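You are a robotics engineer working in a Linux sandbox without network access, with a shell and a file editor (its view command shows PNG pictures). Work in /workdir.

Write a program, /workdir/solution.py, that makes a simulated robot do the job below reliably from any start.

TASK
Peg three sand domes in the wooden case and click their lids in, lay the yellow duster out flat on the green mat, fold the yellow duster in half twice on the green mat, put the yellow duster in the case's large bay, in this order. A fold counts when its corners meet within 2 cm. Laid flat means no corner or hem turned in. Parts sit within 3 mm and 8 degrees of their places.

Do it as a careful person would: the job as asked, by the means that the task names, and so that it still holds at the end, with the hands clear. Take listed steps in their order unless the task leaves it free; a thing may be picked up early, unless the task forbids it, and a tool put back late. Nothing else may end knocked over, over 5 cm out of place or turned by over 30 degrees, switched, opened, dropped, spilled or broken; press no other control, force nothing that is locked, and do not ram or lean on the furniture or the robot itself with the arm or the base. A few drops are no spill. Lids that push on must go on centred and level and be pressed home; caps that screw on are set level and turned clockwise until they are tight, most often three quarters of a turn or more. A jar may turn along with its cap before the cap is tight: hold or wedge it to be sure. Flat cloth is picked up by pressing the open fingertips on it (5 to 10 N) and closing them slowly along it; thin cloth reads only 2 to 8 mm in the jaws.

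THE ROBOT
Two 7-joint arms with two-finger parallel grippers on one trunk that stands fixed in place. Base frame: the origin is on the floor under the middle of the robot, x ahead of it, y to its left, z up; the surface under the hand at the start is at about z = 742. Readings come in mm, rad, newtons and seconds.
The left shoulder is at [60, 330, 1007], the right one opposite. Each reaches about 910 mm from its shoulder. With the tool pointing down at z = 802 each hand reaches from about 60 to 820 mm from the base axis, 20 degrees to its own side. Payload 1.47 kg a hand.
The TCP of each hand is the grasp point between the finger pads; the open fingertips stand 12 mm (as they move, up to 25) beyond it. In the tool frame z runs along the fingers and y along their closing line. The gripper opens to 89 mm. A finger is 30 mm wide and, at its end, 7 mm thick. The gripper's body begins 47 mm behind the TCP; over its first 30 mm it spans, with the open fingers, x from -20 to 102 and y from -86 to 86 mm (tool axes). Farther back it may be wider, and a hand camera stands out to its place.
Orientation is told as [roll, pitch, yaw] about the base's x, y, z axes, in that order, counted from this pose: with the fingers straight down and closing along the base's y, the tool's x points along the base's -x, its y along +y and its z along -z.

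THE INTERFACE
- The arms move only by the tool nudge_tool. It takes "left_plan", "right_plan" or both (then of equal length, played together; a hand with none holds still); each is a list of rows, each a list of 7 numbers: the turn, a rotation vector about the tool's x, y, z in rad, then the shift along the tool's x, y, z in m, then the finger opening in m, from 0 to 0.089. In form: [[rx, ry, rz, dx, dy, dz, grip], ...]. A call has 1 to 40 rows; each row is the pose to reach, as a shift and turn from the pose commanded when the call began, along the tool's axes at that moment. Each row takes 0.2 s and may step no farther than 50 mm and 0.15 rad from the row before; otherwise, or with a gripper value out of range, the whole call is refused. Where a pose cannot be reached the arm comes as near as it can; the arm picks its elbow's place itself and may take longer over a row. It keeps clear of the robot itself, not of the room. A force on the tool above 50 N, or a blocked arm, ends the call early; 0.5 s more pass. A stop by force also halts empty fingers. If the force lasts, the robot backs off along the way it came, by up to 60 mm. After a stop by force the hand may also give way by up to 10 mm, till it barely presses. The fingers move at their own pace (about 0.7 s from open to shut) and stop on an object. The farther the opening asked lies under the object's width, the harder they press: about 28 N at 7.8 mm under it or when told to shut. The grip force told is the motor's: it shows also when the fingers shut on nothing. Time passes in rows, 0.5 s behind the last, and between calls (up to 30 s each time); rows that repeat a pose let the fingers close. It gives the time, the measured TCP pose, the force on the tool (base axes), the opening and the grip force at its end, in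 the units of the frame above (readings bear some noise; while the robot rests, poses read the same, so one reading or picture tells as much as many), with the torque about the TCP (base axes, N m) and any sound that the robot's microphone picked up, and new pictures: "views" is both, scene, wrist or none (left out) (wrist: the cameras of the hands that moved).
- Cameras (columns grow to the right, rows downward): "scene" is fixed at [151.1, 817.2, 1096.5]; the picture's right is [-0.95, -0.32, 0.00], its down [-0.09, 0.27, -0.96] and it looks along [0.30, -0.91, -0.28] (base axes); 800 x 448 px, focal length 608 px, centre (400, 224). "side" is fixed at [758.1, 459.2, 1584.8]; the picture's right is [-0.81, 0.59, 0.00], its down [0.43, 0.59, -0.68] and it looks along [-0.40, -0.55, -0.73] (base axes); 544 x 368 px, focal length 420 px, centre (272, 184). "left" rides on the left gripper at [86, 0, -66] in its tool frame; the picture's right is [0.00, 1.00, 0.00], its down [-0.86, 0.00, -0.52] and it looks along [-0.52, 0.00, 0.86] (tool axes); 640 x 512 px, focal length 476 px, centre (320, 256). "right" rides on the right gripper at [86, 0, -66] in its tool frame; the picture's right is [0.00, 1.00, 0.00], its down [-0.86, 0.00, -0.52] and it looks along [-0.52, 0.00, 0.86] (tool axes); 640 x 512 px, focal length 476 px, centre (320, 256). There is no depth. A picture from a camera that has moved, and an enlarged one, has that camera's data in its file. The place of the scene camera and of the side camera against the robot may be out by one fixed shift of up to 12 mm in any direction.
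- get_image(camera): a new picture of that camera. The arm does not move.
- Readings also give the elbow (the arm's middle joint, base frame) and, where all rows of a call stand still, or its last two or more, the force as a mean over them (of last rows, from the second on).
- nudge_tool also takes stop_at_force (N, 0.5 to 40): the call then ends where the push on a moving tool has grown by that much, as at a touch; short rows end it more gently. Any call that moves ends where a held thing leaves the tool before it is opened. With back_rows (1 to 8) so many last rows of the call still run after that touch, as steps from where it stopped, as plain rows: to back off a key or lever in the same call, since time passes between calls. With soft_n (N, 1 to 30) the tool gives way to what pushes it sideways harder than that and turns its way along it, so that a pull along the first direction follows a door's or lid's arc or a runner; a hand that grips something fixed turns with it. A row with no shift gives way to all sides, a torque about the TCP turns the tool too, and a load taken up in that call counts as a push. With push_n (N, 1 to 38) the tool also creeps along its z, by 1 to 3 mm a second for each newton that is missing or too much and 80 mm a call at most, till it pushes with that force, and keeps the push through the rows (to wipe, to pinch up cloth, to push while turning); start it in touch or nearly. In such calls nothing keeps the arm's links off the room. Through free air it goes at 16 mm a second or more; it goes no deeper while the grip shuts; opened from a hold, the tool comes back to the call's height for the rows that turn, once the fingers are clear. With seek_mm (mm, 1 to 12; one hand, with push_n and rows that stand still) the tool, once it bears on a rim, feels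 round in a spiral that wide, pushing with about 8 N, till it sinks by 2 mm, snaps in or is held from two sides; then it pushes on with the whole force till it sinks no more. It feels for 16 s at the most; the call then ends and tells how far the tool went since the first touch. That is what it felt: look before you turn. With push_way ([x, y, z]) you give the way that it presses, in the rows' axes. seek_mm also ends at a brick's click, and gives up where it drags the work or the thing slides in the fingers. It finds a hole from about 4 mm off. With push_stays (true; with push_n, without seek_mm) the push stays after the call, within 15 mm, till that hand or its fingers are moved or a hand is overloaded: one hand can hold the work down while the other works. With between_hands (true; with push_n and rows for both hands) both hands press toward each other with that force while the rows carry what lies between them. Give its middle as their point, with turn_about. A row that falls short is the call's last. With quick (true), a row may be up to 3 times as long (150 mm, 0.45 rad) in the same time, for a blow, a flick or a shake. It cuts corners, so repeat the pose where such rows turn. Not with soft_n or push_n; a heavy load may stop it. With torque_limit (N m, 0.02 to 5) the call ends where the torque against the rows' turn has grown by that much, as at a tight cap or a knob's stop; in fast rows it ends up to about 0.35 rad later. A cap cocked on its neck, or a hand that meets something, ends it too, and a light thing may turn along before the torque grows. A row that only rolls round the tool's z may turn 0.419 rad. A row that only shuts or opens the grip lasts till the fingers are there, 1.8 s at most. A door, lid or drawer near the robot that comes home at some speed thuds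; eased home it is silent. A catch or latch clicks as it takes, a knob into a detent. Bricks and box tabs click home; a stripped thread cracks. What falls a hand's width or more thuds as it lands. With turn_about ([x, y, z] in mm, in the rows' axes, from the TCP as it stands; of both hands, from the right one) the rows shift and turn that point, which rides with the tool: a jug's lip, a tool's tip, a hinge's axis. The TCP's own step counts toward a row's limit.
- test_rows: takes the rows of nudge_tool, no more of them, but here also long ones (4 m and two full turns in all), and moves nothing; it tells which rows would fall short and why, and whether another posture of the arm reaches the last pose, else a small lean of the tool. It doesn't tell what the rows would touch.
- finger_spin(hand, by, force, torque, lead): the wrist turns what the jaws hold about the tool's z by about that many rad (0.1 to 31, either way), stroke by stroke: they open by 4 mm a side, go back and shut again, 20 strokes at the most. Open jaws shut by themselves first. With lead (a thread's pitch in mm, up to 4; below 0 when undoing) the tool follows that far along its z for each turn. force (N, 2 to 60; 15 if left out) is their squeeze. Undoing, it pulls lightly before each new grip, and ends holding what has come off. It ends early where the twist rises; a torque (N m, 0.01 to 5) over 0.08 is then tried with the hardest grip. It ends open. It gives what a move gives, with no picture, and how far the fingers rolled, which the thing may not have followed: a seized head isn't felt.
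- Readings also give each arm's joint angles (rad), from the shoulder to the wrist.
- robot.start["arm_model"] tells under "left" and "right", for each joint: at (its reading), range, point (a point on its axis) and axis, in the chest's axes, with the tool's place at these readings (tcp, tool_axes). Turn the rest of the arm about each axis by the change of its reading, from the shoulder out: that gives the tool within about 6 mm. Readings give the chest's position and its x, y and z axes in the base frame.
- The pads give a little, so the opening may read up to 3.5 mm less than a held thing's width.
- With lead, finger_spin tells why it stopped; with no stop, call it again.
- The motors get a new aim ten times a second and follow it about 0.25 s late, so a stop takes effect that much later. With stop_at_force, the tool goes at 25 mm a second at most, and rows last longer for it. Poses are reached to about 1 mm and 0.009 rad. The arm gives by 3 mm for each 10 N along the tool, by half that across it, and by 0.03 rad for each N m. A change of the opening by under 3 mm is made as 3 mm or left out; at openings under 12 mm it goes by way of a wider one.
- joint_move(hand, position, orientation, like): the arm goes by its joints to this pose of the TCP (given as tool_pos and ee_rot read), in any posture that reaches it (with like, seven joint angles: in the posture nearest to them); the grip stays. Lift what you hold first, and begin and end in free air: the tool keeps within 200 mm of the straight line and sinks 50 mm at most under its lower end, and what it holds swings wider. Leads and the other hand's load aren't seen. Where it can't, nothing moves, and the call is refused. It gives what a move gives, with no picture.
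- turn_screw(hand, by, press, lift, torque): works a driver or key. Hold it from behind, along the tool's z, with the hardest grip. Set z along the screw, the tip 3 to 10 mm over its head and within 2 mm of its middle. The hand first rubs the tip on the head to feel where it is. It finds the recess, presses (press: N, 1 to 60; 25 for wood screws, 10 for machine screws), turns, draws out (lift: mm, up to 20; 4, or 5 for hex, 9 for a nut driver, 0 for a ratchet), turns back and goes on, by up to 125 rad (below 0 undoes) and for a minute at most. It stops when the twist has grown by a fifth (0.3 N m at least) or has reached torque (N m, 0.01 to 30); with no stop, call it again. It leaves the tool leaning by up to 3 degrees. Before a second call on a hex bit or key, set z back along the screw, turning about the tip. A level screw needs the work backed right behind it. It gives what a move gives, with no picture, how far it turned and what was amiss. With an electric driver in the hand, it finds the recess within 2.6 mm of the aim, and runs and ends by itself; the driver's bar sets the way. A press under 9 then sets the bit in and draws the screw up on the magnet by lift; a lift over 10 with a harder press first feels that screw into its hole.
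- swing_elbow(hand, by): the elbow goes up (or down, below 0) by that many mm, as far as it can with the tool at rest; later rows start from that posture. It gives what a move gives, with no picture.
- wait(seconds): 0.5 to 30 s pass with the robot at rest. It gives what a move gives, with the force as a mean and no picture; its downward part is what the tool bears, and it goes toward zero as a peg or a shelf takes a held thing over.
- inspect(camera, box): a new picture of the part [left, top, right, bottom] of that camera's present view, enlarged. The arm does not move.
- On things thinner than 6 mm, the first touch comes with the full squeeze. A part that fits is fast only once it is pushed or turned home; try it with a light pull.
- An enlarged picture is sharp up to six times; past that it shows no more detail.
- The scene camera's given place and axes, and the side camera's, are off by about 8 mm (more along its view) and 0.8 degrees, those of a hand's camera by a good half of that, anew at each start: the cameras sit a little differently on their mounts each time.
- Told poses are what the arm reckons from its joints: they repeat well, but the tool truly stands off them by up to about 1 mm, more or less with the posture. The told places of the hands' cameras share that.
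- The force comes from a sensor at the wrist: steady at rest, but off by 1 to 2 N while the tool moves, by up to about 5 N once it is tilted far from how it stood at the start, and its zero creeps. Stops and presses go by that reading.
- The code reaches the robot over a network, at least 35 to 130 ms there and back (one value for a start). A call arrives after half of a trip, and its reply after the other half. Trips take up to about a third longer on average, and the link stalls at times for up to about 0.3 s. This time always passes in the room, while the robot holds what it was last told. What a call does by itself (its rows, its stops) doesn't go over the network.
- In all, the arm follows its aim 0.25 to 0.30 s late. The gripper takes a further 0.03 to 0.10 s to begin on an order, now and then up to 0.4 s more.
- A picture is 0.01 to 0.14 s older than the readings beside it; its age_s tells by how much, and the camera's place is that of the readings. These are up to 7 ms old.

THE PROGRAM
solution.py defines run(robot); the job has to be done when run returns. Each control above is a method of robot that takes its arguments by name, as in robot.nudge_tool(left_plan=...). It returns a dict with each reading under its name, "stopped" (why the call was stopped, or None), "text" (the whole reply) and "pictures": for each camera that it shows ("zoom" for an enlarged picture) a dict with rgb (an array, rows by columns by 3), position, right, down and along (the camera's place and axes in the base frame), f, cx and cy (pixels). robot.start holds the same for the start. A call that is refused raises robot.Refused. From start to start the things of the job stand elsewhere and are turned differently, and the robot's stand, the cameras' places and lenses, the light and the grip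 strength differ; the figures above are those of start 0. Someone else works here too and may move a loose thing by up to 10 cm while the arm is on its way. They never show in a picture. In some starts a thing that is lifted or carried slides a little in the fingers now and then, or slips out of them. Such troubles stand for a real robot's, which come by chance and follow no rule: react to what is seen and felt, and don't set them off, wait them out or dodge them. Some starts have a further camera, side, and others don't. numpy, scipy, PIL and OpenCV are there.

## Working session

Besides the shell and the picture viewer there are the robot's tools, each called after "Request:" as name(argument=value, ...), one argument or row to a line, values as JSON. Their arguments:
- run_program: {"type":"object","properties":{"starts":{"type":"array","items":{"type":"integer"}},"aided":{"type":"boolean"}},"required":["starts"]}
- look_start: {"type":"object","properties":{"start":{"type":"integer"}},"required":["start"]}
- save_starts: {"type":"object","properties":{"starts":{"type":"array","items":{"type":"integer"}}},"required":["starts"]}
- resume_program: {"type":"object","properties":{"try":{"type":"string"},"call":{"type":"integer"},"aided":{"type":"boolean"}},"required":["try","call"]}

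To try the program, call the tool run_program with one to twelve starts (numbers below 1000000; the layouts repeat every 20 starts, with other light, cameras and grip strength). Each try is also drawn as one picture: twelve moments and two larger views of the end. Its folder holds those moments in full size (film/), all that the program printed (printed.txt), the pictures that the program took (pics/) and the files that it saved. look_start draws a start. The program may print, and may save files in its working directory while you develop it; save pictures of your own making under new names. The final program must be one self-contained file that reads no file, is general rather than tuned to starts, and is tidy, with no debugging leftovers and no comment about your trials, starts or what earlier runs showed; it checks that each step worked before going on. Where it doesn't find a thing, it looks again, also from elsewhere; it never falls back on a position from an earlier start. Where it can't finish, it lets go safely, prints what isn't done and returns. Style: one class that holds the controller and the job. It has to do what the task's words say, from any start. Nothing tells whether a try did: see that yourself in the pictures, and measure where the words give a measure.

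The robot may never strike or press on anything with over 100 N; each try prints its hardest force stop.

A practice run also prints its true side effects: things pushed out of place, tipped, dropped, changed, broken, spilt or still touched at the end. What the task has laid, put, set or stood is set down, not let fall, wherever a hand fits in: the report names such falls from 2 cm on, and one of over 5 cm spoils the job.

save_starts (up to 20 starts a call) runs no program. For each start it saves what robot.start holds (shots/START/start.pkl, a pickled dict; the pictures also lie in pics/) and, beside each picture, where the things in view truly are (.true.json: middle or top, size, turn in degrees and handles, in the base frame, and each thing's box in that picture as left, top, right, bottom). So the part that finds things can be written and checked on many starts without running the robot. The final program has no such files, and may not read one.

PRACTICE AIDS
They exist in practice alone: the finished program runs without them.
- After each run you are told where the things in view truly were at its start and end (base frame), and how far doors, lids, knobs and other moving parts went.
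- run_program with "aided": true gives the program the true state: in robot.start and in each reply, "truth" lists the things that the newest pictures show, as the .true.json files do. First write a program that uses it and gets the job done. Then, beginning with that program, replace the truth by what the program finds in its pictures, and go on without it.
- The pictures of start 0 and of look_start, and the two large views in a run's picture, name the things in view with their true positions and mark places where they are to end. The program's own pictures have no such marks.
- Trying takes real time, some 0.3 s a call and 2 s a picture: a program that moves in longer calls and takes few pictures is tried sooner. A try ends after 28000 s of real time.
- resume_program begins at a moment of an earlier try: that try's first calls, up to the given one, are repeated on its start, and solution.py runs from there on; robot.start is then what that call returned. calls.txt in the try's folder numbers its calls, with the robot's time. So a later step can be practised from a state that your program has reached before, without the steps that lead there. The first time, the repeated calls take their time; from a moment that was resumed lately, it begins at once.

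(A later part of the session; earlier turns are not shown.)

```bash
cd /workdir; for d in runs/060*; do echo == $d; grep -E "FOLDED (fold1|fold2|bay )|TROUBLE|GAPS (fold1|fold2|bay )" $d/log.txt | cut -c1-170 | head -30; done 2>&1 | head -150
```

```text
== runs/060_start161
 504.8 FOLDED fold1 off 12.2 [312. 165.] over [-1.0, 3.0, 6.0, 3.0] wavy 10 blunt [10.0, 12.0, 4.0, 3.0] skew 8 rucks 168
 504.8 GAPS fold1 [[-162, -7, 1], [149, 13, 1], [152, 17, 3], [-140, -23, 5]] near [27.0, 5.0, 5.0, 27.0] max 315
 521.0 FOLDED fold1 off 9.9 [312. 165.] over [1.0, 1.0, 4.0, 4.0] wavy 9 blunt [9.0, 5.0, 3.0, 10.0] skew 12 rucks 37
 521.0 GAPS fold1 [[-167, -4, 1], [145, -2, 1], [149, 0, 3], [-126, 6, 3]] near [42.0, 5.0, 5.0, 42.0] max 316
 536.0 FOLDED fold1 off 15.2 [312. 165.] over [-2.0, -6.0, 6.0, 7.0] wavy 12 blunt [1.0, 6.0, 3.0, 15.0] skew 16 rucks 89
 536.0 GAPS fold1 [[-166, -2, 1], [146, -7, 1], [150, -3, 3], [-130, 11, 1]] near [38.0, 6.0, 6.0, 38.0] max 315
 536.0 TROUBLE! the duster's corners do not meet
 601.9 TROUBLE stopped in row 3 (right hand): the held thing left the tool; the commanded pose is now the measured one
 692.1 FOLDED fold1 off 8.5 [330. 156.] over [8.0, -2.0, 7.0, 1.0] wavy 6 blunt [2.0, 3.0, 8.0, 3.0] skew 9 rucks 0
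 692.1 GAPS fold1 [[170, -26, 1], [159, -18, 5], [-164, 22, 3], [-165, 23, 1]] near [14.0, 14.0, 2.0, 2.0] max 339
 706.9 FOLDED fold1 off 8.9 [330. 156.] over [6.0, -2.0, 7.0, 3.0] wavy 7 blunt [2.0, 5.0, 9.0, 2.0] skew 8 rucks 0
 706.9 GAPS fold1 [[169, -27, 1], [160, -17, 4], [-164, 21, 3], [-165, 22, 1]] near [14.0, 14.0, 2.0, 2.0] max 338
 722.1 FOLDED fold1 off 9.0 [330. 156.] over [7.0, -2.0, 7.0, 3.0] wavy 6 blunt [2.0, 4.0, 9.0, 2.0] skew 9 rucks 0
 722.1 GAPS fold1 [[169, -26, 1], [161, -16, 4], [-165, 20, 4], [-165, 20, 1]] near [13.0, 13.0, 3.0, 3.0] max 337
 829.3 FOLDED fold2 off 12.9 [165. 156.] over [3.0, 9.0, -3.0, 9.0] wavy 9 blunt [13.0, 2.0, 8.0, 5.0] skew 16 rucks 407
 829.3 GAPS fold2 [[2, -1, 1], [-6, 9, 3], [11, 4, 16], [-7, -12, 12]] near [13.0, 13.0, 18.0, 18.0] max 24
 895.6 FOLDED bay off 17.8 [165. 156.] over [4.0, 6.0, -14.0, 9.0] wavy 6 blunt [9.0, 1.0, 5.0, 4.0] skew 25 rucks 837
 895.6 GAPS bay [[-10, -1, 7], [-4, -2, 8], [24, 6, 10], [-11, -4, 12]] near [6.0, 6.0, 29.0, 6.0] max 36
== runs/060_start163
 552.1 FOLDED fold1 off 6.4 [330. 156.] over [8.0, -4.0, 6.0, -1.0] wavy 4 blunt [4.0, 2.0, 5.0, 2.0] skew 2 rucks 0
 552.1 GAPS fold1 [[162, -2, 1], [169, -8, 4], [-160, 4, 7], [-171, 8, 8]] near [10.0, 10.0, 12.0, 12.0] max 340
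 598.3 TROUBLE! a layer slipped
 779.5 FOLDED fold1 off 12.8 [330. 156.] over [2.0, -9.0, 11.0, 4.0] wavy 5 blunt [7.0, 4.0, 6.0, 7.0] skew 5 rucks 387
 779.5 GAPS fold1 [[-170, 6, 7], [-160, 8, 4], [166, -6, 2], [164, -10, 1]] near [10.0, 10.0, 5.0, 5.0] max 336
 792.9 FOLDED fold1 off 12.3 [330. 156.] over [-0.0, -1.0, 12.0, 1.0] wavy 4 blunt [3.0, 1.0, 5.0, 4.0] skew 1 rucks 0
 792.9 GAPS fold1 [[-168, 6, 6], [-160, 10, 4], [166, -6, 2], [162, -10, 1]] near [10.0, 10.0, 5.0, 5.0] max 334
 792.9 TROUBLE! the duster's corners do not meet
 880.1 FOLDED fold1 off 10.9 [312. 165.] over [-4.0, 3.0, 7.0, -3.0] wavy 5 blunt [3.0, 7.0, 4.0, 2.0] skew 2 rucks 0
 880.1 GAPS fold1 [[151, 4, 6], [-155, -2, 1], [-150, 0, 2], [155, -2, 11]] near [9.0, 5.0, 5.0, 9.0] max 310
 880.1 TROUBLE! the duster's corners do not meet
1137.2 FOLDED fold1 off 7.9 [330. 156.] over [6.0, -1.0, 5.0, -6.0] wavy 6 blunt [1.0, 3.0, 2.0, 3.0] skew 4 rucks 210
1137.2 GAPS fold1 [[-169, 14, 7], [-155, -23, 3], [166, 3, 4], [159, 7, 1]] near [40.0, 40.0, 9.0, 9.0] max 335
1152.2 FOLDED fold1 off 6.2 [330. 156.] over [5.0, -1.0, 7.0, -3.0] wavy 6 blunt [1.0, 5.0, 2.0, 2.0] skew 6 rucks 32
1152.2 GAPS fold1 [[-166, 24, 5], [-160, 2, 5], [166, -16, 5], [160, -10, 1]] near [24.0, 24.0, 9.0, 9.0] max 334
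1167.1 FOLDED fold1 off 6.2 [330. 156.] over [0.0, -1.0, 5.0, 0.0] wavy 5 blunt [1.0, 6.0, 2.0, 2.0] skew 8 rucks 0
1167.1 GAPS fold1 [[-164, 32, 4], [-158, 10, 5], [162, -22, 4], [160, -19, 1]] near [23.0, 23.0, 5.0, 5.0] max 331
1269.8 FOLDED fold2 off 32.4 [165. 156.] over [3.0, 6.0, -7.0, 36.0] wavy 13 blunt [4.0, 5.0, 18.0, 4.0] skew 10 rucks 609
1269.8 GAPS fold2 [[-13, 27, 13], [4, -4, 1], [7, -14, 2], [1, -8, 1]] near [37.0, 5.0, 9.0, 5.0] max 47
1269.8 TROUBLE! the duster's corners do not meet
== runs/060_start165
  50.1 TROUBLE stopped in row 6 (left hand): the held thing left the tool; the commanded pose is now the measured one
 166.2 TROUBLE stopped in row 4 (left hand): the held thing left the tool; the commanded pose is now the measured one
 201.4 TROUBLE the dome or its place is not where it should be
 241.4 TROUBLE the dome or its place is not where it should be
 743.5 FOLDED fold1 off 7.9 [330. 156.] over [5.0, -5.0, 4.0, -1.0] wavy 6 blunt [7.0, 1.0, 5.0, 8.0] skew 11 rucks 0
 743.5 GAPS fold1 [[158, 16, 1], [168, 6, 5], [-158, -7, 3], [-168, -15, 6]] near [15.0, 15.0, 13.0, 13.0] max 337
 759.4 FOLDED fold1 off 9.6 [330. 156.] over [8.0, -6.0, 5.0, 4.0] wavy 6 blunt [6.0, 1.0, 7.0, 4.0] skew 5 rucks 0
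 759.4 GAPS fold1 [[156, 14, 1], [171, 12, 1], [-159, -10, 4], [-169, -16, 6]] near [15.0, 15.0, 12.0, 12.0] max 341
 759.4 TROUBLE! the duster's corners do not meet
 870.5 FOLDED fold1 off 6.7 [312. 165.] over [-0.0, 1.0, 3.0, -4.0] wavy 5 blunt [5.0, 1.0, 5.0, 7.0] skew 1 rucks 0
 870.5 GAPS fold1 [[154, -9, 6], [-149, 20, 2], [-159, 11, 3], [155, -21, 5]] near [12.0, 13.0, 13.0, 12.0] max 316
 983.7 FOLDED fold2 off 13.6 [156. 165.] over [-4.0, 6.0, 9.0, 1.0] wavy 3 blunt [2.0, 5.0, 5.0, 3.0] skew 2 rucks 120
 983.7 GAPS fold2 [[2, 12, 7], [-2, -2, 16], [-3, -12, 15], [2, 2, 6]] near [10.0, 10.0, 10.0, 10.0] max 26
1037.1 TROUBLE! the duster's corners do not meet
1251.7 FOLDED fold1 off 6.0 [312. 165.] over [1.0, 0.0, 7.0, 1.0] wavy 4 blunt [4.0, 2.0, 4.0, 2.0] skew 0 rucks 0
1251.7 GAPS fold1 [[155, -4, 1], [-158, 1, 1], [-153, 5, 4], [155, -2, 9]] near [8.0, 7.0, 7.0, 8.0] max 313
== runs/060_start166
  92.2 TROUBLE stopped in row 11 (left hand): the held thing left the tool; the commanded pose is now the measured one
 506.5 FOLDED fold1 off 6.6 [312. 165.] over [-1.0, 2.0, 6.0, 2.0] wavy 2 blunt [2.0, 2.0, 3.0, 2.0] skew 5 rucks 0
 506.5 GAPS fold1 [[-156, -4, 1], [156, 1, 4], [157, 0, 6], [-156, 3, 1]] near [7.0, 2.0, 2.0, 7.0] max 313
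 610.8 FOLDED fold2 off 7.9 [156. 165.] over [0.0, 6.0, -1.0, 12.0] wavy 4 blunt [3.0, 2.0, 6.0, 3.0] skew 2 rucks 210
 610.8 GAPS fold2 [[-9, 8, 10], [2, -4, 1], [4, -7, 2], [3, 4, 2]] near [15.0, 4.0, 4.0, 8.0] max 21
 691.7 FOLDED bay off 17.7 [156. 165.] over [-14.0, 3.0, 3.0, 13.0] wavy 7 blunt [2.0, 3.0, 9.0, 1.0] skew 9 rucks 314
 691.7 GAPS bay [[0, 13, 11], [2, -3, 7], [3, 1, 9], [-4, -12, 10]] near [13.0, 5.0, 5.0, 11.0] max 25
1015.8 FOLDED fold1 off 9.6 [312. 165.] over [-5.0, -1.0, 4.0, -3.0] wavy 6 blunt [2.0, 4.0, 2.0, 2.0] skew 6 rucks 0
1015.8 GAPS fold1 [[154, -4, 3], [-143, 0, 3], [-160, 2, 6], [149, 2, 1]] near [9.0, 18.0, 18.0, 9.0] max 314
1015.8 TROUBLE! the duster's corners do not meet
1318.7 FOLDED fold1 off 9.1 [330. 156.] over [-2.0, -2.0, 6.0, -3.0] wavy 7 blunt [3.0, 9.0, 5.0, 2.0] skew 2 rucks 19
1318.7 GAPS fold1 [[157, -18, 8], [158, -22, 3], [-170, 24, 2], [-145, 17, 5]] near [6.0, 6.0, 26.0, 26.0] max 331
1334.1 FOLDED fold1 off 167.1 [330. 156.] over [-165.0, 54.0, -74.0, 45.0] wavy 33 blunt [70.0, 21.0, 25.0, 12.0] skew 143 rucks 200
1334.1 GAPS fold1 [[29, -91, 9], [-118, -9, 1], [-3, -7, 1], [93, 106, 11]] near [90.0, 115.0, 90.0, 149.0] max 241
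1334.1 TROUBLE! the duster's corners do not meet
== runs/060_start167
1310.3 FOLDED fold1 off 9.8 [312. 165.] over [2.0, 5.0, 4.0, -0.0] wavy 8 blunt [8.0, 10.0, 2.0, 5.0] skew 5 rucks 111
1310.3 GAPS fold1 [[-161, 2, 6], [136, -12, 1], [154, 4, 1], [-129, 6, 3]] near [32.0, 24.0, 24.0, 32.0] max 315
1327.6 FOLDED fold1 off 7.0 [312. 165.] over [-3.0, -4.0, 2.0, 3.0] wavy 6 blunt [3.0, 5.0, 5.0, 5.0] skew 11 rucks 141
1327.6 GAPS fold1 [[-156, 25, 7], [132, -34, 1], [152, -19, 2], [-126, 27, 3]] near [30.0, 25.0, 25.0, 30.0] max 311
1342.7 FOLDED fold1 off 9.1 [312. 165.] over [-3.0, -4.0, -1.0, 4.0] wavy 8 blunt [1.0, 6.0, 4.0, 9.0] skew 14 rucks 65
1342.7 GAPS fold1 [[-157, 28, 6], [131, -38, 1], [151, -22, 2], [-125, 32, 3]] near [32.0, 25.0, 25.0, 32.0] max 312
== runs/060_start169
 524.5 FOLDED fold1 off 8.7 [312. 165.] over [-2.0, 3.0, 7.0, -0.0] wavy 5 blunt [4.0, 4.0, 6.0, 2.0] skew 6 rucks 0
 524.5 GAPS fold1 [[-158, -8, 1], [148, 7, 1], [156, 3, 4], [-148, -1, 5]] near [13.0, 9.0, 9.0, 13.0] max 314
 632.0 FOLDED fold2 off 20.2 [156. 165.] over [7.0, 4.0, -2.0, 18.0] wavy 16 blunt [2.0, 3.0, 20.0, 1.0] skew 11 rucks 0
 632.0 GAPS fold2 [[9, -11, 11], [-17, 16, 1], [-6, 9, 5], [15, -15, 6]] near [9.0, 14.0, 14.0, 9.0] max 45
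 632.0 TROUBLE! the duster's corners do not meet
1008.0 FOLDED fold1 off 15.5 [330. 156.] over [1.0, -2.0, 8.0, -1.0] wavy 15 blunt [4.0, 1.0, 2.0, 14.0] skew 8 rucks 547
1008.0 GAPS fold1 [[164, 7, 2], [156, 6, 1], [-172, 4, 9], [-148, -16, 12]] near [8.0, 8.0, 31.0, 31.0] max 337
1024.5 FOLDED fold1 off 18.7 [330. 156.] over [3.0, 2.0, 5.0, -4.0] wavy 18 blunt [2.0, 1.0, 2.0, 19.0] skew 8 rucks 469
1024.5 GAPS fold1 [[164, -19, 2], [157, -19, 1], [-169, 30, 9], [-151, 9, 12]] near [7.0, 7.0, 28.0, 28.0] max 337
1040.8 FOLDED fold1 off 19.9 [330. 156.] over [-1.0, 5.0, 6.0, -5.0] wavy 17 blunt [2.0, 0.0, 1.0, 20.0] skew 7 rucks 58
1040.8 GAPS fold1 [[162, -36, 2], [155, -36, 1], [-164, 39, 7], [-153, 32, 11]] near [7.0, 7.0, 14.0, 14.0] max 335
1040.8 TROUBLE! the duster's corners do not meet
1130.2 FOLDED fold1 off 3.5 [312. 165.] over [1.0, 0.0, 4.0, 1.0] wavy 3 blunt [3.0, 3.0, 3.0, 3.0] skew 2 rucks 0
1130.2 GAPS fold1 [[-152, 1, 5], [159, 2, 4], [153, 4, 3], [-159, -7, 1]] near [11.0, 6.0, 6.0, 11.0] max 318
1237.1 FOLDED fold2 off 28.1 [156. 165.] over [15.0, 9.0, -8.0, 32.0] wavy 13 blunt [5.0, 2.0, 19.0, 4.0] skew 1 rucks 911
1237.1 GAPS fold2 [[7, 1, 6], [7, -13, 3], [4, -11, 2], [-19, 22, 18]] near [13.0, 4.0, 4.0, 36.0] max 46
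1237.1 TROUBLE! the duster's corners do not meet
== runs/060_start170
  99.6 TROUBLE stopped in row 9 (left hand): the held thing left the tool; the commanded pose is now the measured one
 237.5 TROUBLE the fingers met something beside a lid
 257.7 TROUBLE the fingers met something beside a lid
 331.4 TROUBLE the fingers met something beside a lid
 350.7 TROUBLE the fingers met something beside a lid
 370.4 TROUBLE the fingers met something beside a lid
 390.6 TROUBLE the fingers met something beside a lid
 411.0 TROUBLE the fingers met something beside a lid
 431.0 TROUBLE the fingers met something beside a lid
 453.8 TROUBLE the fingers met something beside a lid
 473.4 TROUBLE the fingers met something beside a lid
 493.2 TROUBLE the fingers met something beside a lid
 512.7 TROUBLE the fingers met something beside a lid
 533.4 TROUBLE the fingers met something beside a lid
 555.3 TROUBLE the fingers met something beside a lid
1308.1 FOLDED fold1 off 15.9 [312. 165.] over [-3.0, 2.0, 3.0, -10.0] wavy 15 blunt [16.0, 4.0, 5.0, 3.0] skew 8 rucks 352
1308.1 GAPS fold1 [[150, 9, 2], [-160, -16, 2], [-114, 7, 18], [125, -1, 11]] near [28.0, 54.0, 54.0, 28.0] max 311
1325.5 FOLDED fold1 off 14.4 [312. 165.] over [-1.0, 3.0, 3.0, -12.0] wavy 9 blunt [10.0, 1.0, 5.0, 3.0] skew 11 rucks 58
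1325.5 GAPS fold1 [[158, 1, 3], [-154, -9, 1], [-138, 17, 5], [134, -8, 12]] near [28.0, 31.0, 31.0, 28.0] max 313
1342.1 FOLDED fold1 off 19.8 [312. 165.] over [-2.0, 7.0, 7.0, -12.0] wavy 4 blunt [4.0, 2.0, 5.0, 3.0] skew 8 rucks 81
1342.1 GAPS fold1 [[161, 1, 3], [-150, -6, 1], [-147, 14, 1], [136, -8, 12]] near [28.0, 20.0, 20.0, 28.0] max 311
1342.1 TROUBLE! the duster's corners do not meet
== runs/060_start171
 591.9 FOLDED fold1 off 15.5 [330. 156.] over [17.0, -2.0, 1.0, 2.0] wavy 11 blunt [4.0, 3.0, 4.0, 12.0] skew 10 rucks 52
 591.9 GAPS fold1 [[172, 4, 1], [156, 4, 1], [-178, -6, 4], [-149, -2, 2]] near [16.0, 16.0, 29.0, 29.0] max 350
 609.8 FOLDED fold1 off 13.1 [330. 156.] over [14.0, -1.0, 7.0, 3.0] wavy 12 blunt [3.0, 7.0, 2.0, 13.0] skew 14 rucks 28
 609.8 GAPS fold1 [[174, -4, 1], [158, -3, 1], [-174, 3, 4], [-156, 4, 2]] near [16.0, 16.0, 18.0, 18.0] max 348
 625.9 FOLDED fold1 off 14.2 [330. 156.] over [13.0, -0.0, 8.0, 4.0] wavy 13 blunt [3.0, 7.0, 3.0, 14.0] skew 13 rucks 0
 625.9 GAPS fold1 [[172, -14, 1], [157, -12, 1], [-173, 13, 4], [-157, 12, 3]] near [15.0, 15.0, 16.0, 16.0] max 346
 625.9 TROUBLE! the duster's corners do not meet
 765.4 FOLDED fold1 off 6.4 [312. 165.] over [-2.0, -0.0, 5.0, 5.0] wavy 6 blunt [6.0, 3.0, 3.0, 2.0] skew 5 rucks 0
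 765.4 GAPS fold1 [[-149, 6, 4], [155, -2, 5], [153, -4, 3], [-159, 0, 8]] near [12.0, 3.0, 3.0, 12.0] max 314
 876.8 FOLDED fold2 off 14.1 [156. 165.] over [-6.0, 7.0, 2.0, 18.0] wavy 9 blunt [4.0, 8.0, 13.0, 3.0] skew 3 rucks 222
 876.8 GAPS fold2 [[6, -3, 11], [4, -4, 6], [2, -3, 3], [-14, 10, 2]] near [5.0, 4.0, 4.0, 21.0] max 25
 954.7 FOLDED bay off 12.2 [156. 165.] over [-8.0, -3.0, 4.0, 4.0] wavy 8 blunt [2.0, 7.0, 5.0, 5.0] skew 3 rucks 0
 954.7 GAPS bay [[15, -11, 21], [10, 5, 8], [-26, -3, 8], [2, 9, 15]] near [21.0, 11.0, 31.0, 11.0] max 44
== runs/060_start172
 104.9 TROUBLE stopped in row 11 (left hand): the held thing left the tool; the commanded pose is now the measured one
 341.0 TROUBLE the fingers met something beside a lid
 361.6 TROUBLE the fingers met something beside a lid
 382.6 TROUBLE the fingers met something beside a lid
 402.8 TROUBLE the fingers met something beside a lid
 423.9 TROUBLE the fingers met something beside a lid
 445.1 TROUBLE the fingers met something beside a lid
 466.1 TROUBLE the fingers met something beside a lid
 487.2 TROUBLE the fingers met something beside a lid
 509.9 TROUBLE the fingers met something beside a lid
 532.2 TROUBLE the fingers met something beside a lid
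 553.0 TROUBLE the fingers met something beside a lid
 574.3 TROUBLE the fingers met something beside a lid
 595.5 TROUBLE the fingers met something beside a lid
```

```bash
cd /workdir; sed -n '/^ 31[0-9]\./,/^ 35[0-9]\./p' runs/060_start170/log.txt | cut -c1-220 | head -24; ls runs/060_start170 | head -20; ls runs/060_start170/pics | wc -l; cat src/a_solid.py; cat src/z_debug.py | head -80; cat src/x_full.py src/x_run.py src/y_state.py
```

```text
 311.9 collar [378.9  81.2 784.3] 209.9 201.0 19
 317.1 OVER case [491.11, 148.82, 0.0] board [425.36, 343.2, -0.08] {'dome': [], 'lid': [[458, 288], [393, 317]]}
 321.7 top lid [457.7 288.8 756.6] tilt 0.9 az 2.85 match 0.85 score 112 true [458.0, 290.0, 756.0] 0
 324.5 both lid [457.6 288.8 756.7] tilt 0.7 az 1.69 match 0.69 score 186 true [458.0, 290.0, 756.0] 0
 324.5 grasp yaw -3.24 pitch 0.00 0.00 off 0.0 depth 3.7 gap 2.8 cost 0.0 [4 4 4 4 4]
 331.4 TROUBLE the fingers met something beside a lid
 337.1 OVER case [491.32, 148.89, 0.0] board [425.49, 343.26, -0.08] {'dome': [], 'lid': [[458, 289], [392, 317]]}
 341.6 top lid [457.7 288.9 756.7] tilt 0.6 az 2.71 match 0.85 score 112 true [458.0, 290.0, 756.0] 0
 344.3 both lid [457.6 288.9 756.6] tilt 0.5 az 2.26 match 0.71 score 177 true [458.0, 290.0, 756.0] 0
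 344.3 grasp yaw -3.25 pitch 0.00 0.00 off 0.0 depth 3.7 gap 2.9 cost 0.0 [4 4 4 4 4]
 350.7 TROUBLE the fingers met something beside a lid
calls.txt
film
film.png
log.txt
p001_top_right.json
p001_top_right.png
p002_top_right.json
p002_top_right.png
p003_top_right.json
p003_top_right.png
p004_top_right.json
p004_top_right.png
p005_top_right.json
p005_top_right.png
p006_top_right.json
p006_top_right.png
p007_top_right.json
p007_top_right.png
p008_top_right.json
p008_top_right.png
354
def sphere_points(count):
    k = np.arange(count) + 0.5
    z = 1 - 2 * k / count
    return np.c_[np.sqrt(1 - z * z)[:, None] * heading(2.39996 * k).T, z]


def turned(kind, parts, rings, step, **handling):
    """A turned thing: convex parts as (radius, height) from its middle, its creases, and the spacing of the points
    that stand for its edges. For handling: its width in the jaws, their opening round it, how far below its middle
    the fingertips may go (best first), how far the hand may lean to put it in, and the height of its middle once
    it is in its place."""
    return SimpleNamespace(kind=kind, parts=[np.array(p, float) for p in parts], rings=rings, step=step, outlines={},
                           radius=max(r for p in parts for r, _ in p), foot=-parts[0][0][1], **handling)


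LID = turned('lid', [[(5.6, -6.75), (5.6, -0.25)], [(7.3, -0.25), (7.3, 0.3)], [(6.1, 0.3), (6.1, 1.6), (5.7, 2.4), (4.2, 3.1)]],
             [(5.6, -6.75), (7.3, -0.25), (7.3, 0.3), (6.1, 0.3)], 0.8,
             width=14.4, opening=22, depths=(3.7, 2.2), slant=0.23, seat=CASE_FLOOR + 36.3)
DOME = turned('dome', [[(22.6, -18), (17.2, -13)], [(19.7, -17.7), (19.7, 0)],
                       [(20.4, -5), (20.3, 0), (19.5, 5), (18.1, 9), (15.8, 13), (12.5, 16), (9.3, 18)]],
              [(8.3, 18), (6.35, 18), (22.6, -18), (13, -18)], 1.8,
              width=40.8, opening=52, depths=(9, 7, 5), slant=0.55, seat=CASE_FLOOR + 18)
PEG = turned('peg', [[(12.2, -7), (12.2, -0.6), (11.6, 0)]], [(11.6, 0)], 1.5)
AXES = sphere_points(360)
LID_HANDLE = 6.4


    def log(self, *a, **k):
        print('%6.1f' % self.reply["t"], *a, flush=True, **k)
    def notes(self):
        return [l[:100] for l in self.reply['text'].split('\n') if not l.startswith(('hardest', 'left_', 'right_', 'chest', 't:', 'truth', 'stops so', 'hardest', 'left joints', 'right joints', 'stopped in'))]
    def say(self, tag, hands):
        self.log(tag, ' | '.join('%s %s o%s F%s w%s ff%s' % (h[0], self.read(h, 'tool_pos').tolist(), np.round(self.attitude[h], 2).tolist(), self.read(h, 'wrist_force').tolist(), self.read(h, 'width'), self.read(h, 'finger_force')) for h in hands), *self.notes())
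    def watch(self):
        r = self.reply
        if r['t'] > self.mode.get('limit', 1e9): raise KeyError('time limit')
        with open('track.txt', 'a') as f:
            f.write(json.dumps({k: (np.asarray(v).tolist() if k != 'text' else [l for l in v.split('\n') if not l.startswith(('left_', 'right_', 'chest', 't:', 'truth'))]) for k, v in r.items() if k not in ('pictures', 'truth')}) + '\n')
        if r['stopped'] and 'as much as was asked' not in r['stopped']: self.log('STOPPED', r['stopped'], self.notes())
    def keep(self, pic, hand):
        import sys
        f, zoom = sys._getframe(2), ''
        if f.f_code.co_name == 'zoom': f, zoom = f.f_back, 'z'
        while f.f_code.co_name in ('<listcomp>', '<dictcomp>', 'outline_seen', 'look_down'): f = f.f_back
        who = f.f_code.co_name
        if who == 'true_corners' or (self.tag == '' and not self.mode.get('all')): return
        self.shots += 1
        name = 'p%03d_%s%s_%s' % (self.shots, zoom, self.tag + ('' if who in ('find_duster', 'folded', 'look_in_case') else '-' + who), hand)
        Image.fromarray(np.asarray(pic['rgb'])).save(name + '.png')
        d = {k: np.asarray(v).tolist() for k, v in pic.items() if k not in ('rgb', 'soft')}; d['truth'] = self.truth; d['t'] = self.reply['t']
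        if name.endswith('_right'): self.log('PIC', name)
        json.dump(d, open(name + '.json', 'w'))
    def thing(self, name):
        found = [t for t in self.truth or [] if t['name'] == name]
        return found[0] if found else None
    def cloth_truth(self):
        d = self.thing('yellow duster')
        if d:
            c = np.array(d['own_corners'])
            self.log('  TRUE corners', np.round(c).astype(int).tolist(), 'open', d['lies_open'], 'top', d['top_z'], 'dist', [int(norm(c[i] - c[j])) for i, j in ((0, 1), (1, 2), (2, 3), (3, 0), (0, 2), (1, 3))])


    def tell(self, tag, part):
        near = [t for t in self.truth or [] if t['name'].endswith(part.solid.kind)]
        t = min(near, key=lambda t: norm(t['centre'] - part.centre)) if near else None
        self.log(tag, part.solid.kind, np.round(part.centre, 1), 'tilt %.1f az %.2f match %.2f score %.0f' % (np.degrees(part.tilt), bearing(part.axis), part.match, part.score), 'true %s %s' % (t['centre'], t['tilt']) if t and tag[:3] in ('top', 'bot') else '')

    def show(self, name):
        shape = self.find_duster(name); q = self.square_of(shape)
        self.log('SHAPE', name, 'area', round(shape.area), q and ('sides', np.round(q.sides).tolist(), 'wavy', round(q.wavy), 'blunt', np.round(q.blunt).tolist(), 'skew', round(q.skew)))
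        return q

    def setup(self, name):
        s = self.STATES[name]
        self.mounts = dict(zip(HANDS, np.array(s['cal']).reshape(2, 6)))
        self.mat, self.near_x, self.case = np.array(s['mat']), s['near'], np.array(s['case'])
        self.wall, self.left_y = self.mat[1] - 30, self.case[1] - 170

    def peek(self, aim, half, name, camera='scene'):
        if not hasattr(self, 'fixed'):
            self.fixed = {k: np.array(v) for k, v in self.robot.get_image(camera=camera)['pictures'][camera].items() if k in ('position', 'right', 'down', 'along', 'f', 'cx', 'cy')}
        c = project(self.fixed, aim); size = np.array([1.5, 1]) * half * self.fixed['f'] / norm(aim - self.fixed['position'])
        c = np.clip(c, size, np.array([800, 448]) - size)
        told = self.robot.inspect(camera=camera, box=[int(v) for v in (*(c - size), *(c + size))])['pictures']['zoom']
        self.shots += 1
        Image.fromarray(np.asarray(told['rgb'])).save('p%02d_%s.png' % (self.shots, name))

    def true_corners(self, tag):
        if not self.truth: return
        self.picture('right')
        if not self.thing('yellow duster'): return
        c = np.array(self.thing('yellow duster')['own_corners'])
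        self.log('  TRUE', tag, np.round(c - UP * TABLE).astype(int).tolist())
        return c

    def gaps(self, tag):
        d = self.thing('yellow duster')
        if d:
            c = np.array(d['own_corners']); dist = norm(c[:, None] - c)
            self.log('GAPS', tag, np.round(c - [*c[:, :2].mean(0), TABLE]).astype(int).tolist(), 'near', np.round(np.sort(dist, 1)[:, 1]).tolist(), 'max %.0f' % dist.max())


    MODE = dict(allow=(9.5, 20, 20), limit=1350, bite=35)

    def test(self):
        self.log('MODE', self.mode)
        self.work()
        self.log('FINISHED'); self.gaps('final')
        while self.truth and all(self.lidded) and self.reply['t'] < self.mode['limit'] - 400:
            self.put_duster_away()
            self.log('FINISHED'); self.gaps('final')
            self.travel({h: self.rest_pose(h) for h in HANDS}, 860)


def run(robot):
    import traceback, io, contextlib
    if 'arm_model' not in robot.start:
        print('no model', list(robot.start)); robot.start['arm_model'] = Job.MODEL
    job = Job(robot)
    with open('log.txt', 'w') as f, contextlib.redirect_stdout(f):
        try:
            job.test()
        except Exception:
            print(traceback.format_exc())
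    print('real %.0f' % (time.time() - job.t0))
    STATES = {'046_start104': {'cal': [-3.3, -0.1, 0.7, 1.7, -5.8, -4.1, 4.4, -4.6, 1.9, 3.7, 4.8, 11.9], 'mat': [191.0, -601.0], 'near': 330.0, 'case': [388.44, 50.06, -0.0]}, '047_start125': {'cal': [1.7, -4.8, 2.4, 5.9, 9.5, 6.9, -2.3, -2.1, -2.6, -6.0, 3.8, 8.5], 'mat': [293.0, -507.0], 'near': 371.29908266528423, 'case': [489.25, 149.08, 0.0]}, '046_start116': {'cal': [2.0, 2.0, 0.5, -1.0, 3.0, 2.0, -0.2, -0.2, -0.2, -2.0, 0.2, 5.5], 'mat': [302.0, -507.0], 'near': 371.4658321975007, 'case': [491.03, 150.47, 0.0]}, '047_start133': {'cal': [5.9, -3.5, 5.5, -0.2, 1.2, 7.3, -2.3, -2.0, 2.7, -0.3, 8.4, 8.6], 'mat': [293.0, -605.0], 'near': 330.0, 'case': [488.93, 50.41, -0.0]}}
    MODEL = {'left': {'at': [0.08692, 0.09774, 0.39706, 1.79559, -0.03979, 1.25681, -2.64714], 'range': [[-3.05433, 3.05433], [-2.02458, 2.05949], [-3.05433, 3.05433], [-0.05236, 3.15905], [-3.05433, 3.05433], [-1.65806, 3.10669], [-3.05433, 3.05433]], 'point': [[60.0, 330.0, 0.0], [60.0, 330.0, 0.0], [88.5, 327.5, 291.6], [134.7, 303.1, 286.9], [444.0, 139.9, 254.5], [444.0, 139.9, 254.5], [510.8, 103.8, 157.4]], 'axis': [[0.0, 0.0, -1.0], [0.0868, 0.9962, 0.0], [-0.0973, 0.0085, -0.9952], [0.4634, 0.8853, -0.0378], [-0.8369, 0.4513, 0.3096], [0.4747, 0.8802, 0.0001], [0.0006, -0.0005, 1.0]], 'slides': [False, False, False, False, False, False, False], 'tcp': [510.7, 103.9, 7.6], 'tool_axes': [[-1.0, 0.0002, 0.0006], [0.0002, 1.0, 0.0005], [-0.0006, 0.0005, -1.0]]}, 'right': {'at': [1.31964, -0.71209, -0.7271, 2.10731, -0.4489, 1.60256, -2.43089], 'range': [[-3.05433, 3.05433], [-2.02458, 2.05949], [-3.05433, 3.05433], [-0.05236, 3.15905], [-3.05433, 3.05433], [-1.65806, 3.10669], [-3.05433, 3.05433]], 'point': [[60.0, -330.0, 0.0], [60.0, -330.0,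 0.0], [12.4, -515.4, 221.8], [53.6, -495.4, 247.4], [333.2, -298.9, 328.4], [333.2, -298.9, 328.4], [390.8, -249.2, 231.5]], 'axis': [[0.0, 0.0, 1.0], [-0.9686, 0.2486, 0.0], [-0.1624, -0.6329, 0.757], [-0.5986, 0.6731, 0.4343], [0.7572, 0.6523, 0.0327], [-0.6527, 0.7576, 0.0006], [0.0004, 0.0011, -1.0]], 'slides': [False, False, False, False, False, False, False], 'tcp': [390.9, -249.1, 81.7], 'tool_axes': [[-1.0, -0.0005, -0.0004], [-0.0005, 1.0, 0.0011], [0.0004, 0.0011, -1.0]]}}
```

```bash
cd /workdir; cat src/b_motion.py
```

```text
    def __init__(self, robot):
        self.robot = robot
        self.reply = robot.start
        model = self.reply['arm_model']
        self.shoulder = {h: np.add(self.reply['chest position'], model[h]['point'][0]) for h in HANDS}
        self.sense = {h: np.sign(model[h]['axis'][0][2]) for h in HANDS}
        self.links = {h: SimpleNamespace(**{k: np.array(v, float) for k, v in model[h].items()}) for h in HANDS}
        self.place, self.attitude, self.grip = {}, {}, {}
        for h in HANDS:
            self.sync(h, rewind=True)
            self.grip[h] = 0.0 if self.read(h, 'finger_force') > 3 else min(89.0, float(self.read(h, 'width')))
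        self.wall = self.shoulder['right'][1] - 160
        self.mounts, self.lenses = {h: np.zeros(6) for h in HANDS}, {}
        self.mat, self.near_x, self.left_y, self.case, self.board = None, None, None, None, None
        self.free, self.loose, self.mistaken, self.cocked, self.held = None, {}, [], [], None
        self.pegged, self.lidded = [False] * 3, [False] * 3
        self.snaps, self.board_pushes = 0, 0
        self.random = np.random.default_rng(0)
        self.truth, self.shots, self.t0, self.mode, self.tag = robot.start.get('truth'), 0, time.time(), dict(self.MODE), ''  #dbg

    # ------------------------------------------------------------------ the arms' geometry

    def read(self, hand, name):
        return np.array(self.reply[f'{hand}_{name}'], float)

    def easy_yaw(self, hand, place):
        """The yaw that leaves the last joint in the middle of its range."""
        return bearing(np.asarray(place)[:2] - self.shoulder[hand][:2]) - np.pi

    def yaw_along(self, hand, place, way, period=np.pi):
        """The easiest yaw that lies along this way, give or take whole periods."""
        easy = self.easy_yaw(hand, place)
        return easy + wrap(bearing(way) - easy, period)

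    def arm(self, hand, places, attitudes):
        """Where the arm lies for an array of tool poses, with its elbow up."""
        shoulder, axes = self.shoulder[hand], axes_of(attitudes)
        z = axes[..., 2]
        hand_balls = places[:, None] + HAND_BALLS[:, :3] @ axes.transpose(0, 2, 1)
        flange = hand_balls[:, -1]
        offset = unit((flange - shoulder) * [1, 1, 0])
        for _ in range(3):
            offset = unit(offset - z * (offset * z).sum(1, keepdims=True))
            wrist = flange - 76 * offset
            span, out = norm(wrist - shoulder), unit((wrist - shoulder) * [1, 1, 0])
            rise = np.arcsin((wrist - shoulder)[:, 2] / span) + np.arccos(
                np.clip((UPPER_ARM ** 2 + span ** 2 - FOREARM ** 2) / (2 * UPPER_ARM * span), -1, 1))
            elbow = shoulder + UPPER_ARM * (out * np.cos(rise)[:, None] + UP * np.sin(rise)[:, None])
            dip = np.arctan2((wrist - elbow)[:, 2], ((wrist - elbow) * out).sum(1)) - 0.222
            forearm = out * np.cos(dip)[:, None] + UP * np.sin(dip)[:, None]
            bend = np.arctan2((z * out).sum(1) * np.sin(dip) - z[:, 2] * np.cos(dip), (z * forearm).sum(1))
            offset = np.where(bend[:, None] > 0.15, forearm, out)
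        offset = unit(flange - wrist)
        guess = bearing(places - shoulder) - np.pi - attitudes[:, 0]
        roll = guess + wrap(np.arctan2(-(offset * axes[..., 1]).sum(1), (offset * axes[..., 0]).sum(1)) - guess)
        links = [wrist, (2 * wrist + elbow) / 3, (wrist + 2 * elbow) / 3, elbow, (elbow + shoulder) / 2]
        return SimpleNamespace(axes=axes, balls=np.concatenate([hand_balls, np.stack(links, 1)], 1), wrist=wrist,
                               elbow=elbow, out=out, span=span, bend=bend, roll=roll)

    def wall_shortfall(self, hand, arm):
        """By how much the arm comes too near the wall beside the table."""
        ahead = ((arm.elbow - self.shoulder[hand]) * arm.out).sum(1)
        swung = self.shoulder[hand][1] + 0.6 * np.minimum(ahead - 52, 0) + 52 * arm.out[:, 1]
        nearest = np.min([(arm.balls[:, :6, 1] - RADII[:6]).min(1) - 25, arm.wrist[:, 1] - 152,
                          np.minimum(arm.elbow[:, 1], swung) - 152], 0)
        return np.maximum(self.wall - nearest, 0)

    def misfit(self, hand, places, attitudes, nearest=190):
        """Zero for tool poses that the arm reaches clear of the room, with its wrist no nearer than that to its
        shoulder; else about the mm that it lacks."""
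        arm = self.arm(hand, places, attitudes)
        edges = places[:, None] + HAND_EDGES @ arm.axes.transpose(0, 2, 1)
        lacks = [arm.span - 625, nearest - arm.span, 100 * (0.25 - arm.bend), 100 * (abs(arm.roll) - 2.8),
                 (self.ground(edges, 15) + 8 - edges[..., 2]).max(1),
                 (self.ground(arm.balls[:, 3:7], 40) + 8 + RADII[3:7] - arm.balls[:, 3:7, 2]).max(1)]
        return np.maximum(lacks, 0).sum(0) + self.wall_shortfall(hand, arm)

    def ground(self, xy, margin):
        """The height of what stands at these places: the mat, the case's rim, its large bay or its domes."""
        if self.case is None:
            return np.full(xy.shape[:-1], TABLE)
        xy = local(xy, self.case)
        blocks = [((PEG_OFFSET, 0), np.array([21, 91]) + margin), ((BAY_OFFSET, 0), BAY_HALF - margin), (0, CASE_HALF + margin)]
        return np.select([(abs(xy - middle) < half).all(-1) for middle, half in blocks], [792.0, CASE_FLOOR, CASE_TOP], TABLE)

    def best_pose(self, hand, tip, yaw, lean=(0, 0), leans=LEANS, flat=True):
        """The pose that fits and leans most nearly as asked, with the fingertips (flat: their lowest edge) at tip."""
        for options in (np.array([lean], float), leans):
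            attitudes = np.c_[np.full(len(options), yaw), options]
            axes = axes_of(attitudes)
            places = tip - axes @ FINGERTIP + flat * UP * (15 * abs(axes[:, 2, :1]) + 5 * abs(axes[:, 2, 1:2]))
            lack = self.misfit(hand, places, attitudes)
            cost = norm(options - lean) + 0.1 * lack
            k = np.argmin(cost)
            if lack[k] == 0:
                break
        return SimpleNamespace(place=places[k], attitude=attitudes[k], lack=lack[k], cost=cost[k])

    @staticmethod
    def gaps_between(lefts, rights):
        """The room between the arms for each of these left and each of these right ones, given by their balls."""
        apart = cdist(lefts.reshape(-1, 3), rights.reshape(-1, 3)).reshape(len(lefts), len(RADII), len(rights), -1)
        return (apart - RADII[:, None, None] - RADII).min((1, 3))

    def arms_gap(self, left, right):
        return self.gaps_between(*(self.arm(h, p.place[None], p.attitude[None]).balls for h, p in zip(HANDS, (left, right))))[0, 0]

    def chain(self, hand, joints):
        """The TCP, the tool's axes, the elbow and the Jacobian for an array of joint angles."""
        links = self.links[hand]
        turn, shift = np.tile(np.eye(3), (len(joints), 1, 1)), self.shoulder[hand] - links.point[0]
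        points, axes = [], []
        for point, axis, change in zip(links.point, unit(links.axis), (joints - links.at).T):
            points.append(turn @ point + shift)
            axes.append(turn @ axis)
            turn = turn @ Rotation.from_rotvec(np.outer(change, axis)).as_matrix()
            shift = points[-1] - turn @ point
        tcp = turn @ links.tcp + shift
        jacobian = np.concatenate([np.cross(axes, tcp - points) / 1000, axes], 2).transpose(1, 2, 0)
        return tcp, turn @ links.tool_axes.T, points[3], jacobian

    def reach(self, hand, joints, place, axes):
        """The joint angles and the elbow with which an arm reaches a pose nearby; like the arm, it changes them least."""
        for _ in range(2):
            tcp, tool, elbow, jacobian = self.chain(hand, joints)
            error = np.c_[(place - tcp) / 1000, Rotation.from_matrix(axes @ tool.transpose(0, 2, 1)).as_rotvec()]
            inverse = jacobian.transpose(0, 2, 1) @ np.linalg.inv(jacobian @ jacobian.transpose(0, 2, 1) + 1e-5 * np.eye(6))
            joints = joints + (inverse @ error[..., None])[..., 0]
        return joints, elbow

    def elbow_room(self, hand, joints, way):
        """How far each of these postures keeps the elbow off the wall and high up, and the joints off their limits
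        and off the shoulder's dead point, while the hand follows the way."""
        room, (low, high) = np.full(len(joints), np.inf), self.links[hand].range.T
        for (a, u), (b, v) in zip([(self.place[hand], self.attitude[hand])] + way, way):
            for s in np.linspace(0, 1, 2 + int(norm(b - a) / 30 + norm(v - u) / 0.15))[1:]:
                joints, elbow = self.reach(hand, joints, a + s * (b - a), axes_of(u + s * (v - u)))
                room = np.min([room, elbow[:, 1] - self.wall - 140, elbow[:, 2] - TABLE - 220, abs(elbow[:, 1]) - 60,
                               15 + 100 * np.minimum(joints - low, high - joints).min(1),
                               50 * np.hypot(joints[:, 1], np.cos(joints[:, 2]))], 0)
        return room

    # ------------------------------------------------------------------ motion

    def order(self, control, **arguments):
        try:
            self.reply = control(**arguments)
        except self.robot.Refused as refusal:
            raise Trouble(f'a move was refused: {refusal}') from None
        self.watch()  #dbg

    def mind_elbow(self, hand, way):
        """Swivels an arm about its resting hand where the posture that it has leaves too little room on that way."""
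        place, axes = self.place[hand], axes_of(self.attitude[hand])
        postures = [self.read(hand, 'joint angles')[None]]
        if self.elbow_room(hand, postures[0], way)[0] > 18:
            return
        for sign in (1, -1):
            onward = sign * np.eye(7)[0]
            for _ in range(12):
                free = np.linalg.svd(self.chain(hand, postures[-1])[3][0])[2][-1]
                onward = free * np.sign(free @ onward)
                postures.append(self.reach(hand, postures[-1] + 0.2 * onward, place, axes)[0])
            postures.reverse()
        postures = np.concatenate(postures)
        room = self.elbow_room(hand, postures, way)
        room = np.minimum(room[1:-1], (room[:-2] + room[2:]) / 2)
        steps = int(np.argmax(np.minimum(room, 35) - 0.7 * abs(np.arange(-11, 12)))) - 11
        self.log('elbow', hand, steps, np.round(room[[11, 11 + steps]]))  #dbg
        for k in np.linspace(0, steps, 1 + (abs(steps) + 2) // 3)[1:]:
            self.move_joints(hand, place, axes, postures[12 + round(k)])
        if steps: self.log('   joints off', np.round(self.read(hand, 'joint angles') - postures[12 + steps], 2).tolist())  #dbg

    def sync(self, hand, rewind=False):
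        """Takes the measured pose for the commanded one; with rewind, the yaw's whole turns come from the joints."""
        self.place[hand] = self.read(hand, 'tool_pos')
        if rewind:
            yaw = self.easy_yaw(hand, self.place[hand]) - self.sense[hand] * self.read(hand, 'joint angles')[6]
        else:
            yaw = self.attitude[hand][0]
        self.attitude[hand] = attitude_of(self.tool_axes(hand), yaw)

    def tool_axes(self, hand):
        return Rotation.from_euler('xyz', self.read(hand, 'ee_rot')).as_matrix() @ DOWN

    def fingertip(self, hand):
        return self.place[hand] + axes_of(self.attitude[hand]) @ FINGERTIP

    def play(self, ways, step=45.0, hold=0, **options):
        """Takes the hands through their waypoints (place, attitude, opening; None keeps a value) together."""
        turn = 0.13
        if options.get('quick'):
            step, turn = 90.0, 0.33
        now = {h: (self.place[h], self.attitude[h], self.grip[h]) for h in ways}
        poses = {h: [] for h in ways}
        for points in zip(*ways.values()):
            goal = {h: [old if new is None else np.array(new, float) for old, new in zip(now[h], point)]
                    for h, point in zip(ways, points)}
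            rows = max(1, *(int(np.ceil(max(norm(goal[h][0] - now[h][0]) / step,
                                            1.08 * norm(goal[h][1] - now[h][1]) / turn))) for h in ways))
            for h, s in itertools.product(ways, np.arange(1, rows + 1) / rows):
                poses[h].append((now[h][0] + s * (goal[h][0] - now[h][0]), now[h][1] + s * (goal[h][1] - now[h][1]),
                                 float(goal[h][2])))
            now = goal
        for h in ways:
            poses[h] += poses[h][-1:] * hold
        for first in range(0, max(map(len, poses.values())), 40):
            self.nudge({h: poses[h][first:first + 40] for h in ways}, options)
            if self.reply['stopped']:
                if 'stop_at_force' in options:
                    return
                raise (Slipped if 'left the tool' in self.reply['stopped'] else Trouble)(self.reply['stopped'])

    def nudge(self, poses, options):
        plans = {}
        for h, rows in poses.items():
            back = axes_of(self.attitude[h]).T
            plans[h + '_plan'] = [[*map(float, Rotation.from_matrix(back @ axes_of(o)).as_rotvec()),
                                   *map(float, back @ (p - self.place[h]) / 1000), g / 1000] for p, o, g in rows]
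        self.order(self.robot.nudge_tool, **plans, **options)
        self.snaps += any(line.startswith('heard') and 'snap' in line for line in self.reply['text'].split('\n'))
        worst = 0
        for h, rows in poses.items():
            self.place[h], self.attitude[h], self.grip[h] = rows[-1]
            off = norm(self.place[h] - self.read(h, 'tool_pos'))
            turned = angle_between(axes_of(self.attitude[h]), self.tool_axes(h))
            felt = self.reply['stopped'] or 'push_n' in options
            if felt or off > 1.5 or turned > 0.02:
                if not felt and (off > 6 or turned > 0.03): self.log('short', h, round(off, 1), round(turned, 3), self.notes())  #dbg
                self.sync(h)
            else:
                self.place[h] = 0.65 * self.place[h] + 0.35 * self.read(h, 'tool_pos')
            worst = max(worst, 0 if felt else off + 100 * turned)
        if worst > 30:
            raise Trouble('a hand fell short of its aim')

    def shift(self, hands, by, grip=None, **options):
        self.play({h: [(self.place[h] + by, None, grip)] for h in hands}, **options)

    def free_pose(self, hand, place, attitude):
        """The pose, or one near it that fits: leant about the fingertips, and moved off the wall if need be."""
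        pose = self.best_pose(hand, place + axes_of(attitude) @ FINGERTIP, attitude[0], attitude[1:], flat=False)
        aside = self.wall_shortfall(hand, self.arm(hand, pose.place[None], pose.attitude[None]))[0]
        return pose.place + [aside, aside, 0], pose.attitude

    def travel(self, goals, height=0.0):
        """Brings hands to (place, attitude, opening) through free air, no lower than height on the way."""
        ways = {}
        for h, (place, attitude, grip) in goals.items():
            start, end = (at(p, max(p[2], height)) for p in (self.place[h], place))
            ways[h] = [(*self.free_pose(h, start + s * (end - start), self.attitude[h] + s * (attitude - self.attitude[h])),
                        grip if s else None) for s in np.linspace(0, 1, 5)] + [(place, attitude, grip)]
        if all(place[2] >= height for place, _, _ in goals.values()):
            ways = {h: way[:-2] + way[-1:] for h, way in ways.items()}
        if all(self.place[h][2] >= height for h in goals):
            ways = {h: way[1:] for h, way in ways.items()}
        for h, way in ways.items():
            self.mind_elbow(h, [pose[:2] for pose in way])
        self.play(ways, quick=True, hold=1)

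    def move_joints(self, hand, place, axes, like):
        self.order(self.robot.joint_move, hand=hand, position=place.tolist(), like=[float(q) for q in like],
                   orientation=Rotation.from_matrix(axes @ DOWN).as_euler('xyz').tolist())
        self.sync(hand, rewind=True)
        if self.reply['stopped']:
            raise Trouble(self.reply['stopped'])

    def posture(self, hand, place, attitude):
        """Goes to a pose by the joints, ending with the elbow up and the shoulder half turned."""
        arm = self.arm(hand, place[None], attitude[None])
        way, sense = bearing(arm.out[0]), self.sense[hand]
        first = 0.5 * way + 0.1 if hand == 'right' else way
        self.move_joints(hand, place, axes_of(attitude), [sense * first, 0, sense * (way - first), 2, 0, 1.2, sense * arm.roll[0]])

    def tidy_arm(self, hand):
        """Brings an elbow that has strayed sideways or down back up."""
        place, attitude = self.place[hand], self.attitude[hand]
        strayed = norm(self.read(hand, 'elbow') - self.arm(hand, place[None], attitude[None]).elbow[0])
        if strayed > 90 or abs(self.read(hand, 'joint angles')[0]) > 1.4:
            self.posture(hand, place, attitude)

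    def open_wide(self, hand):
        if self.read(hand, 'width') < 87:
            self.shift([hand], 0, grip=89, hold=2)

    def view_pose(self, hand, aim, distance, yaw, tilt=0.0):
        """The pose that fits and has the camera look at aim from that far, as nearly as it can from straight above
        (or tilted by so much, with the tool more upright)."""
        lean = (tilt - CAMERA_TILT) * heading(yaw)
        attitudes = np.c_[np.full(len(LEANS) + 1, yaw), np.r_[[lean], LEANS]]
        axes = axes_of(attitudes)
        places = aim - axes @ (CAMERA + distance * np.array([-np.sin(CAMERA_TILT), 0, np.cos(CAMERA_TILT)]))
        k = np.argmin(norm(attitudes[:, 1:] - lean) + 0.1 * self.misfit(hand, places, attitudes))
        return places[k], attitudes[k]
```

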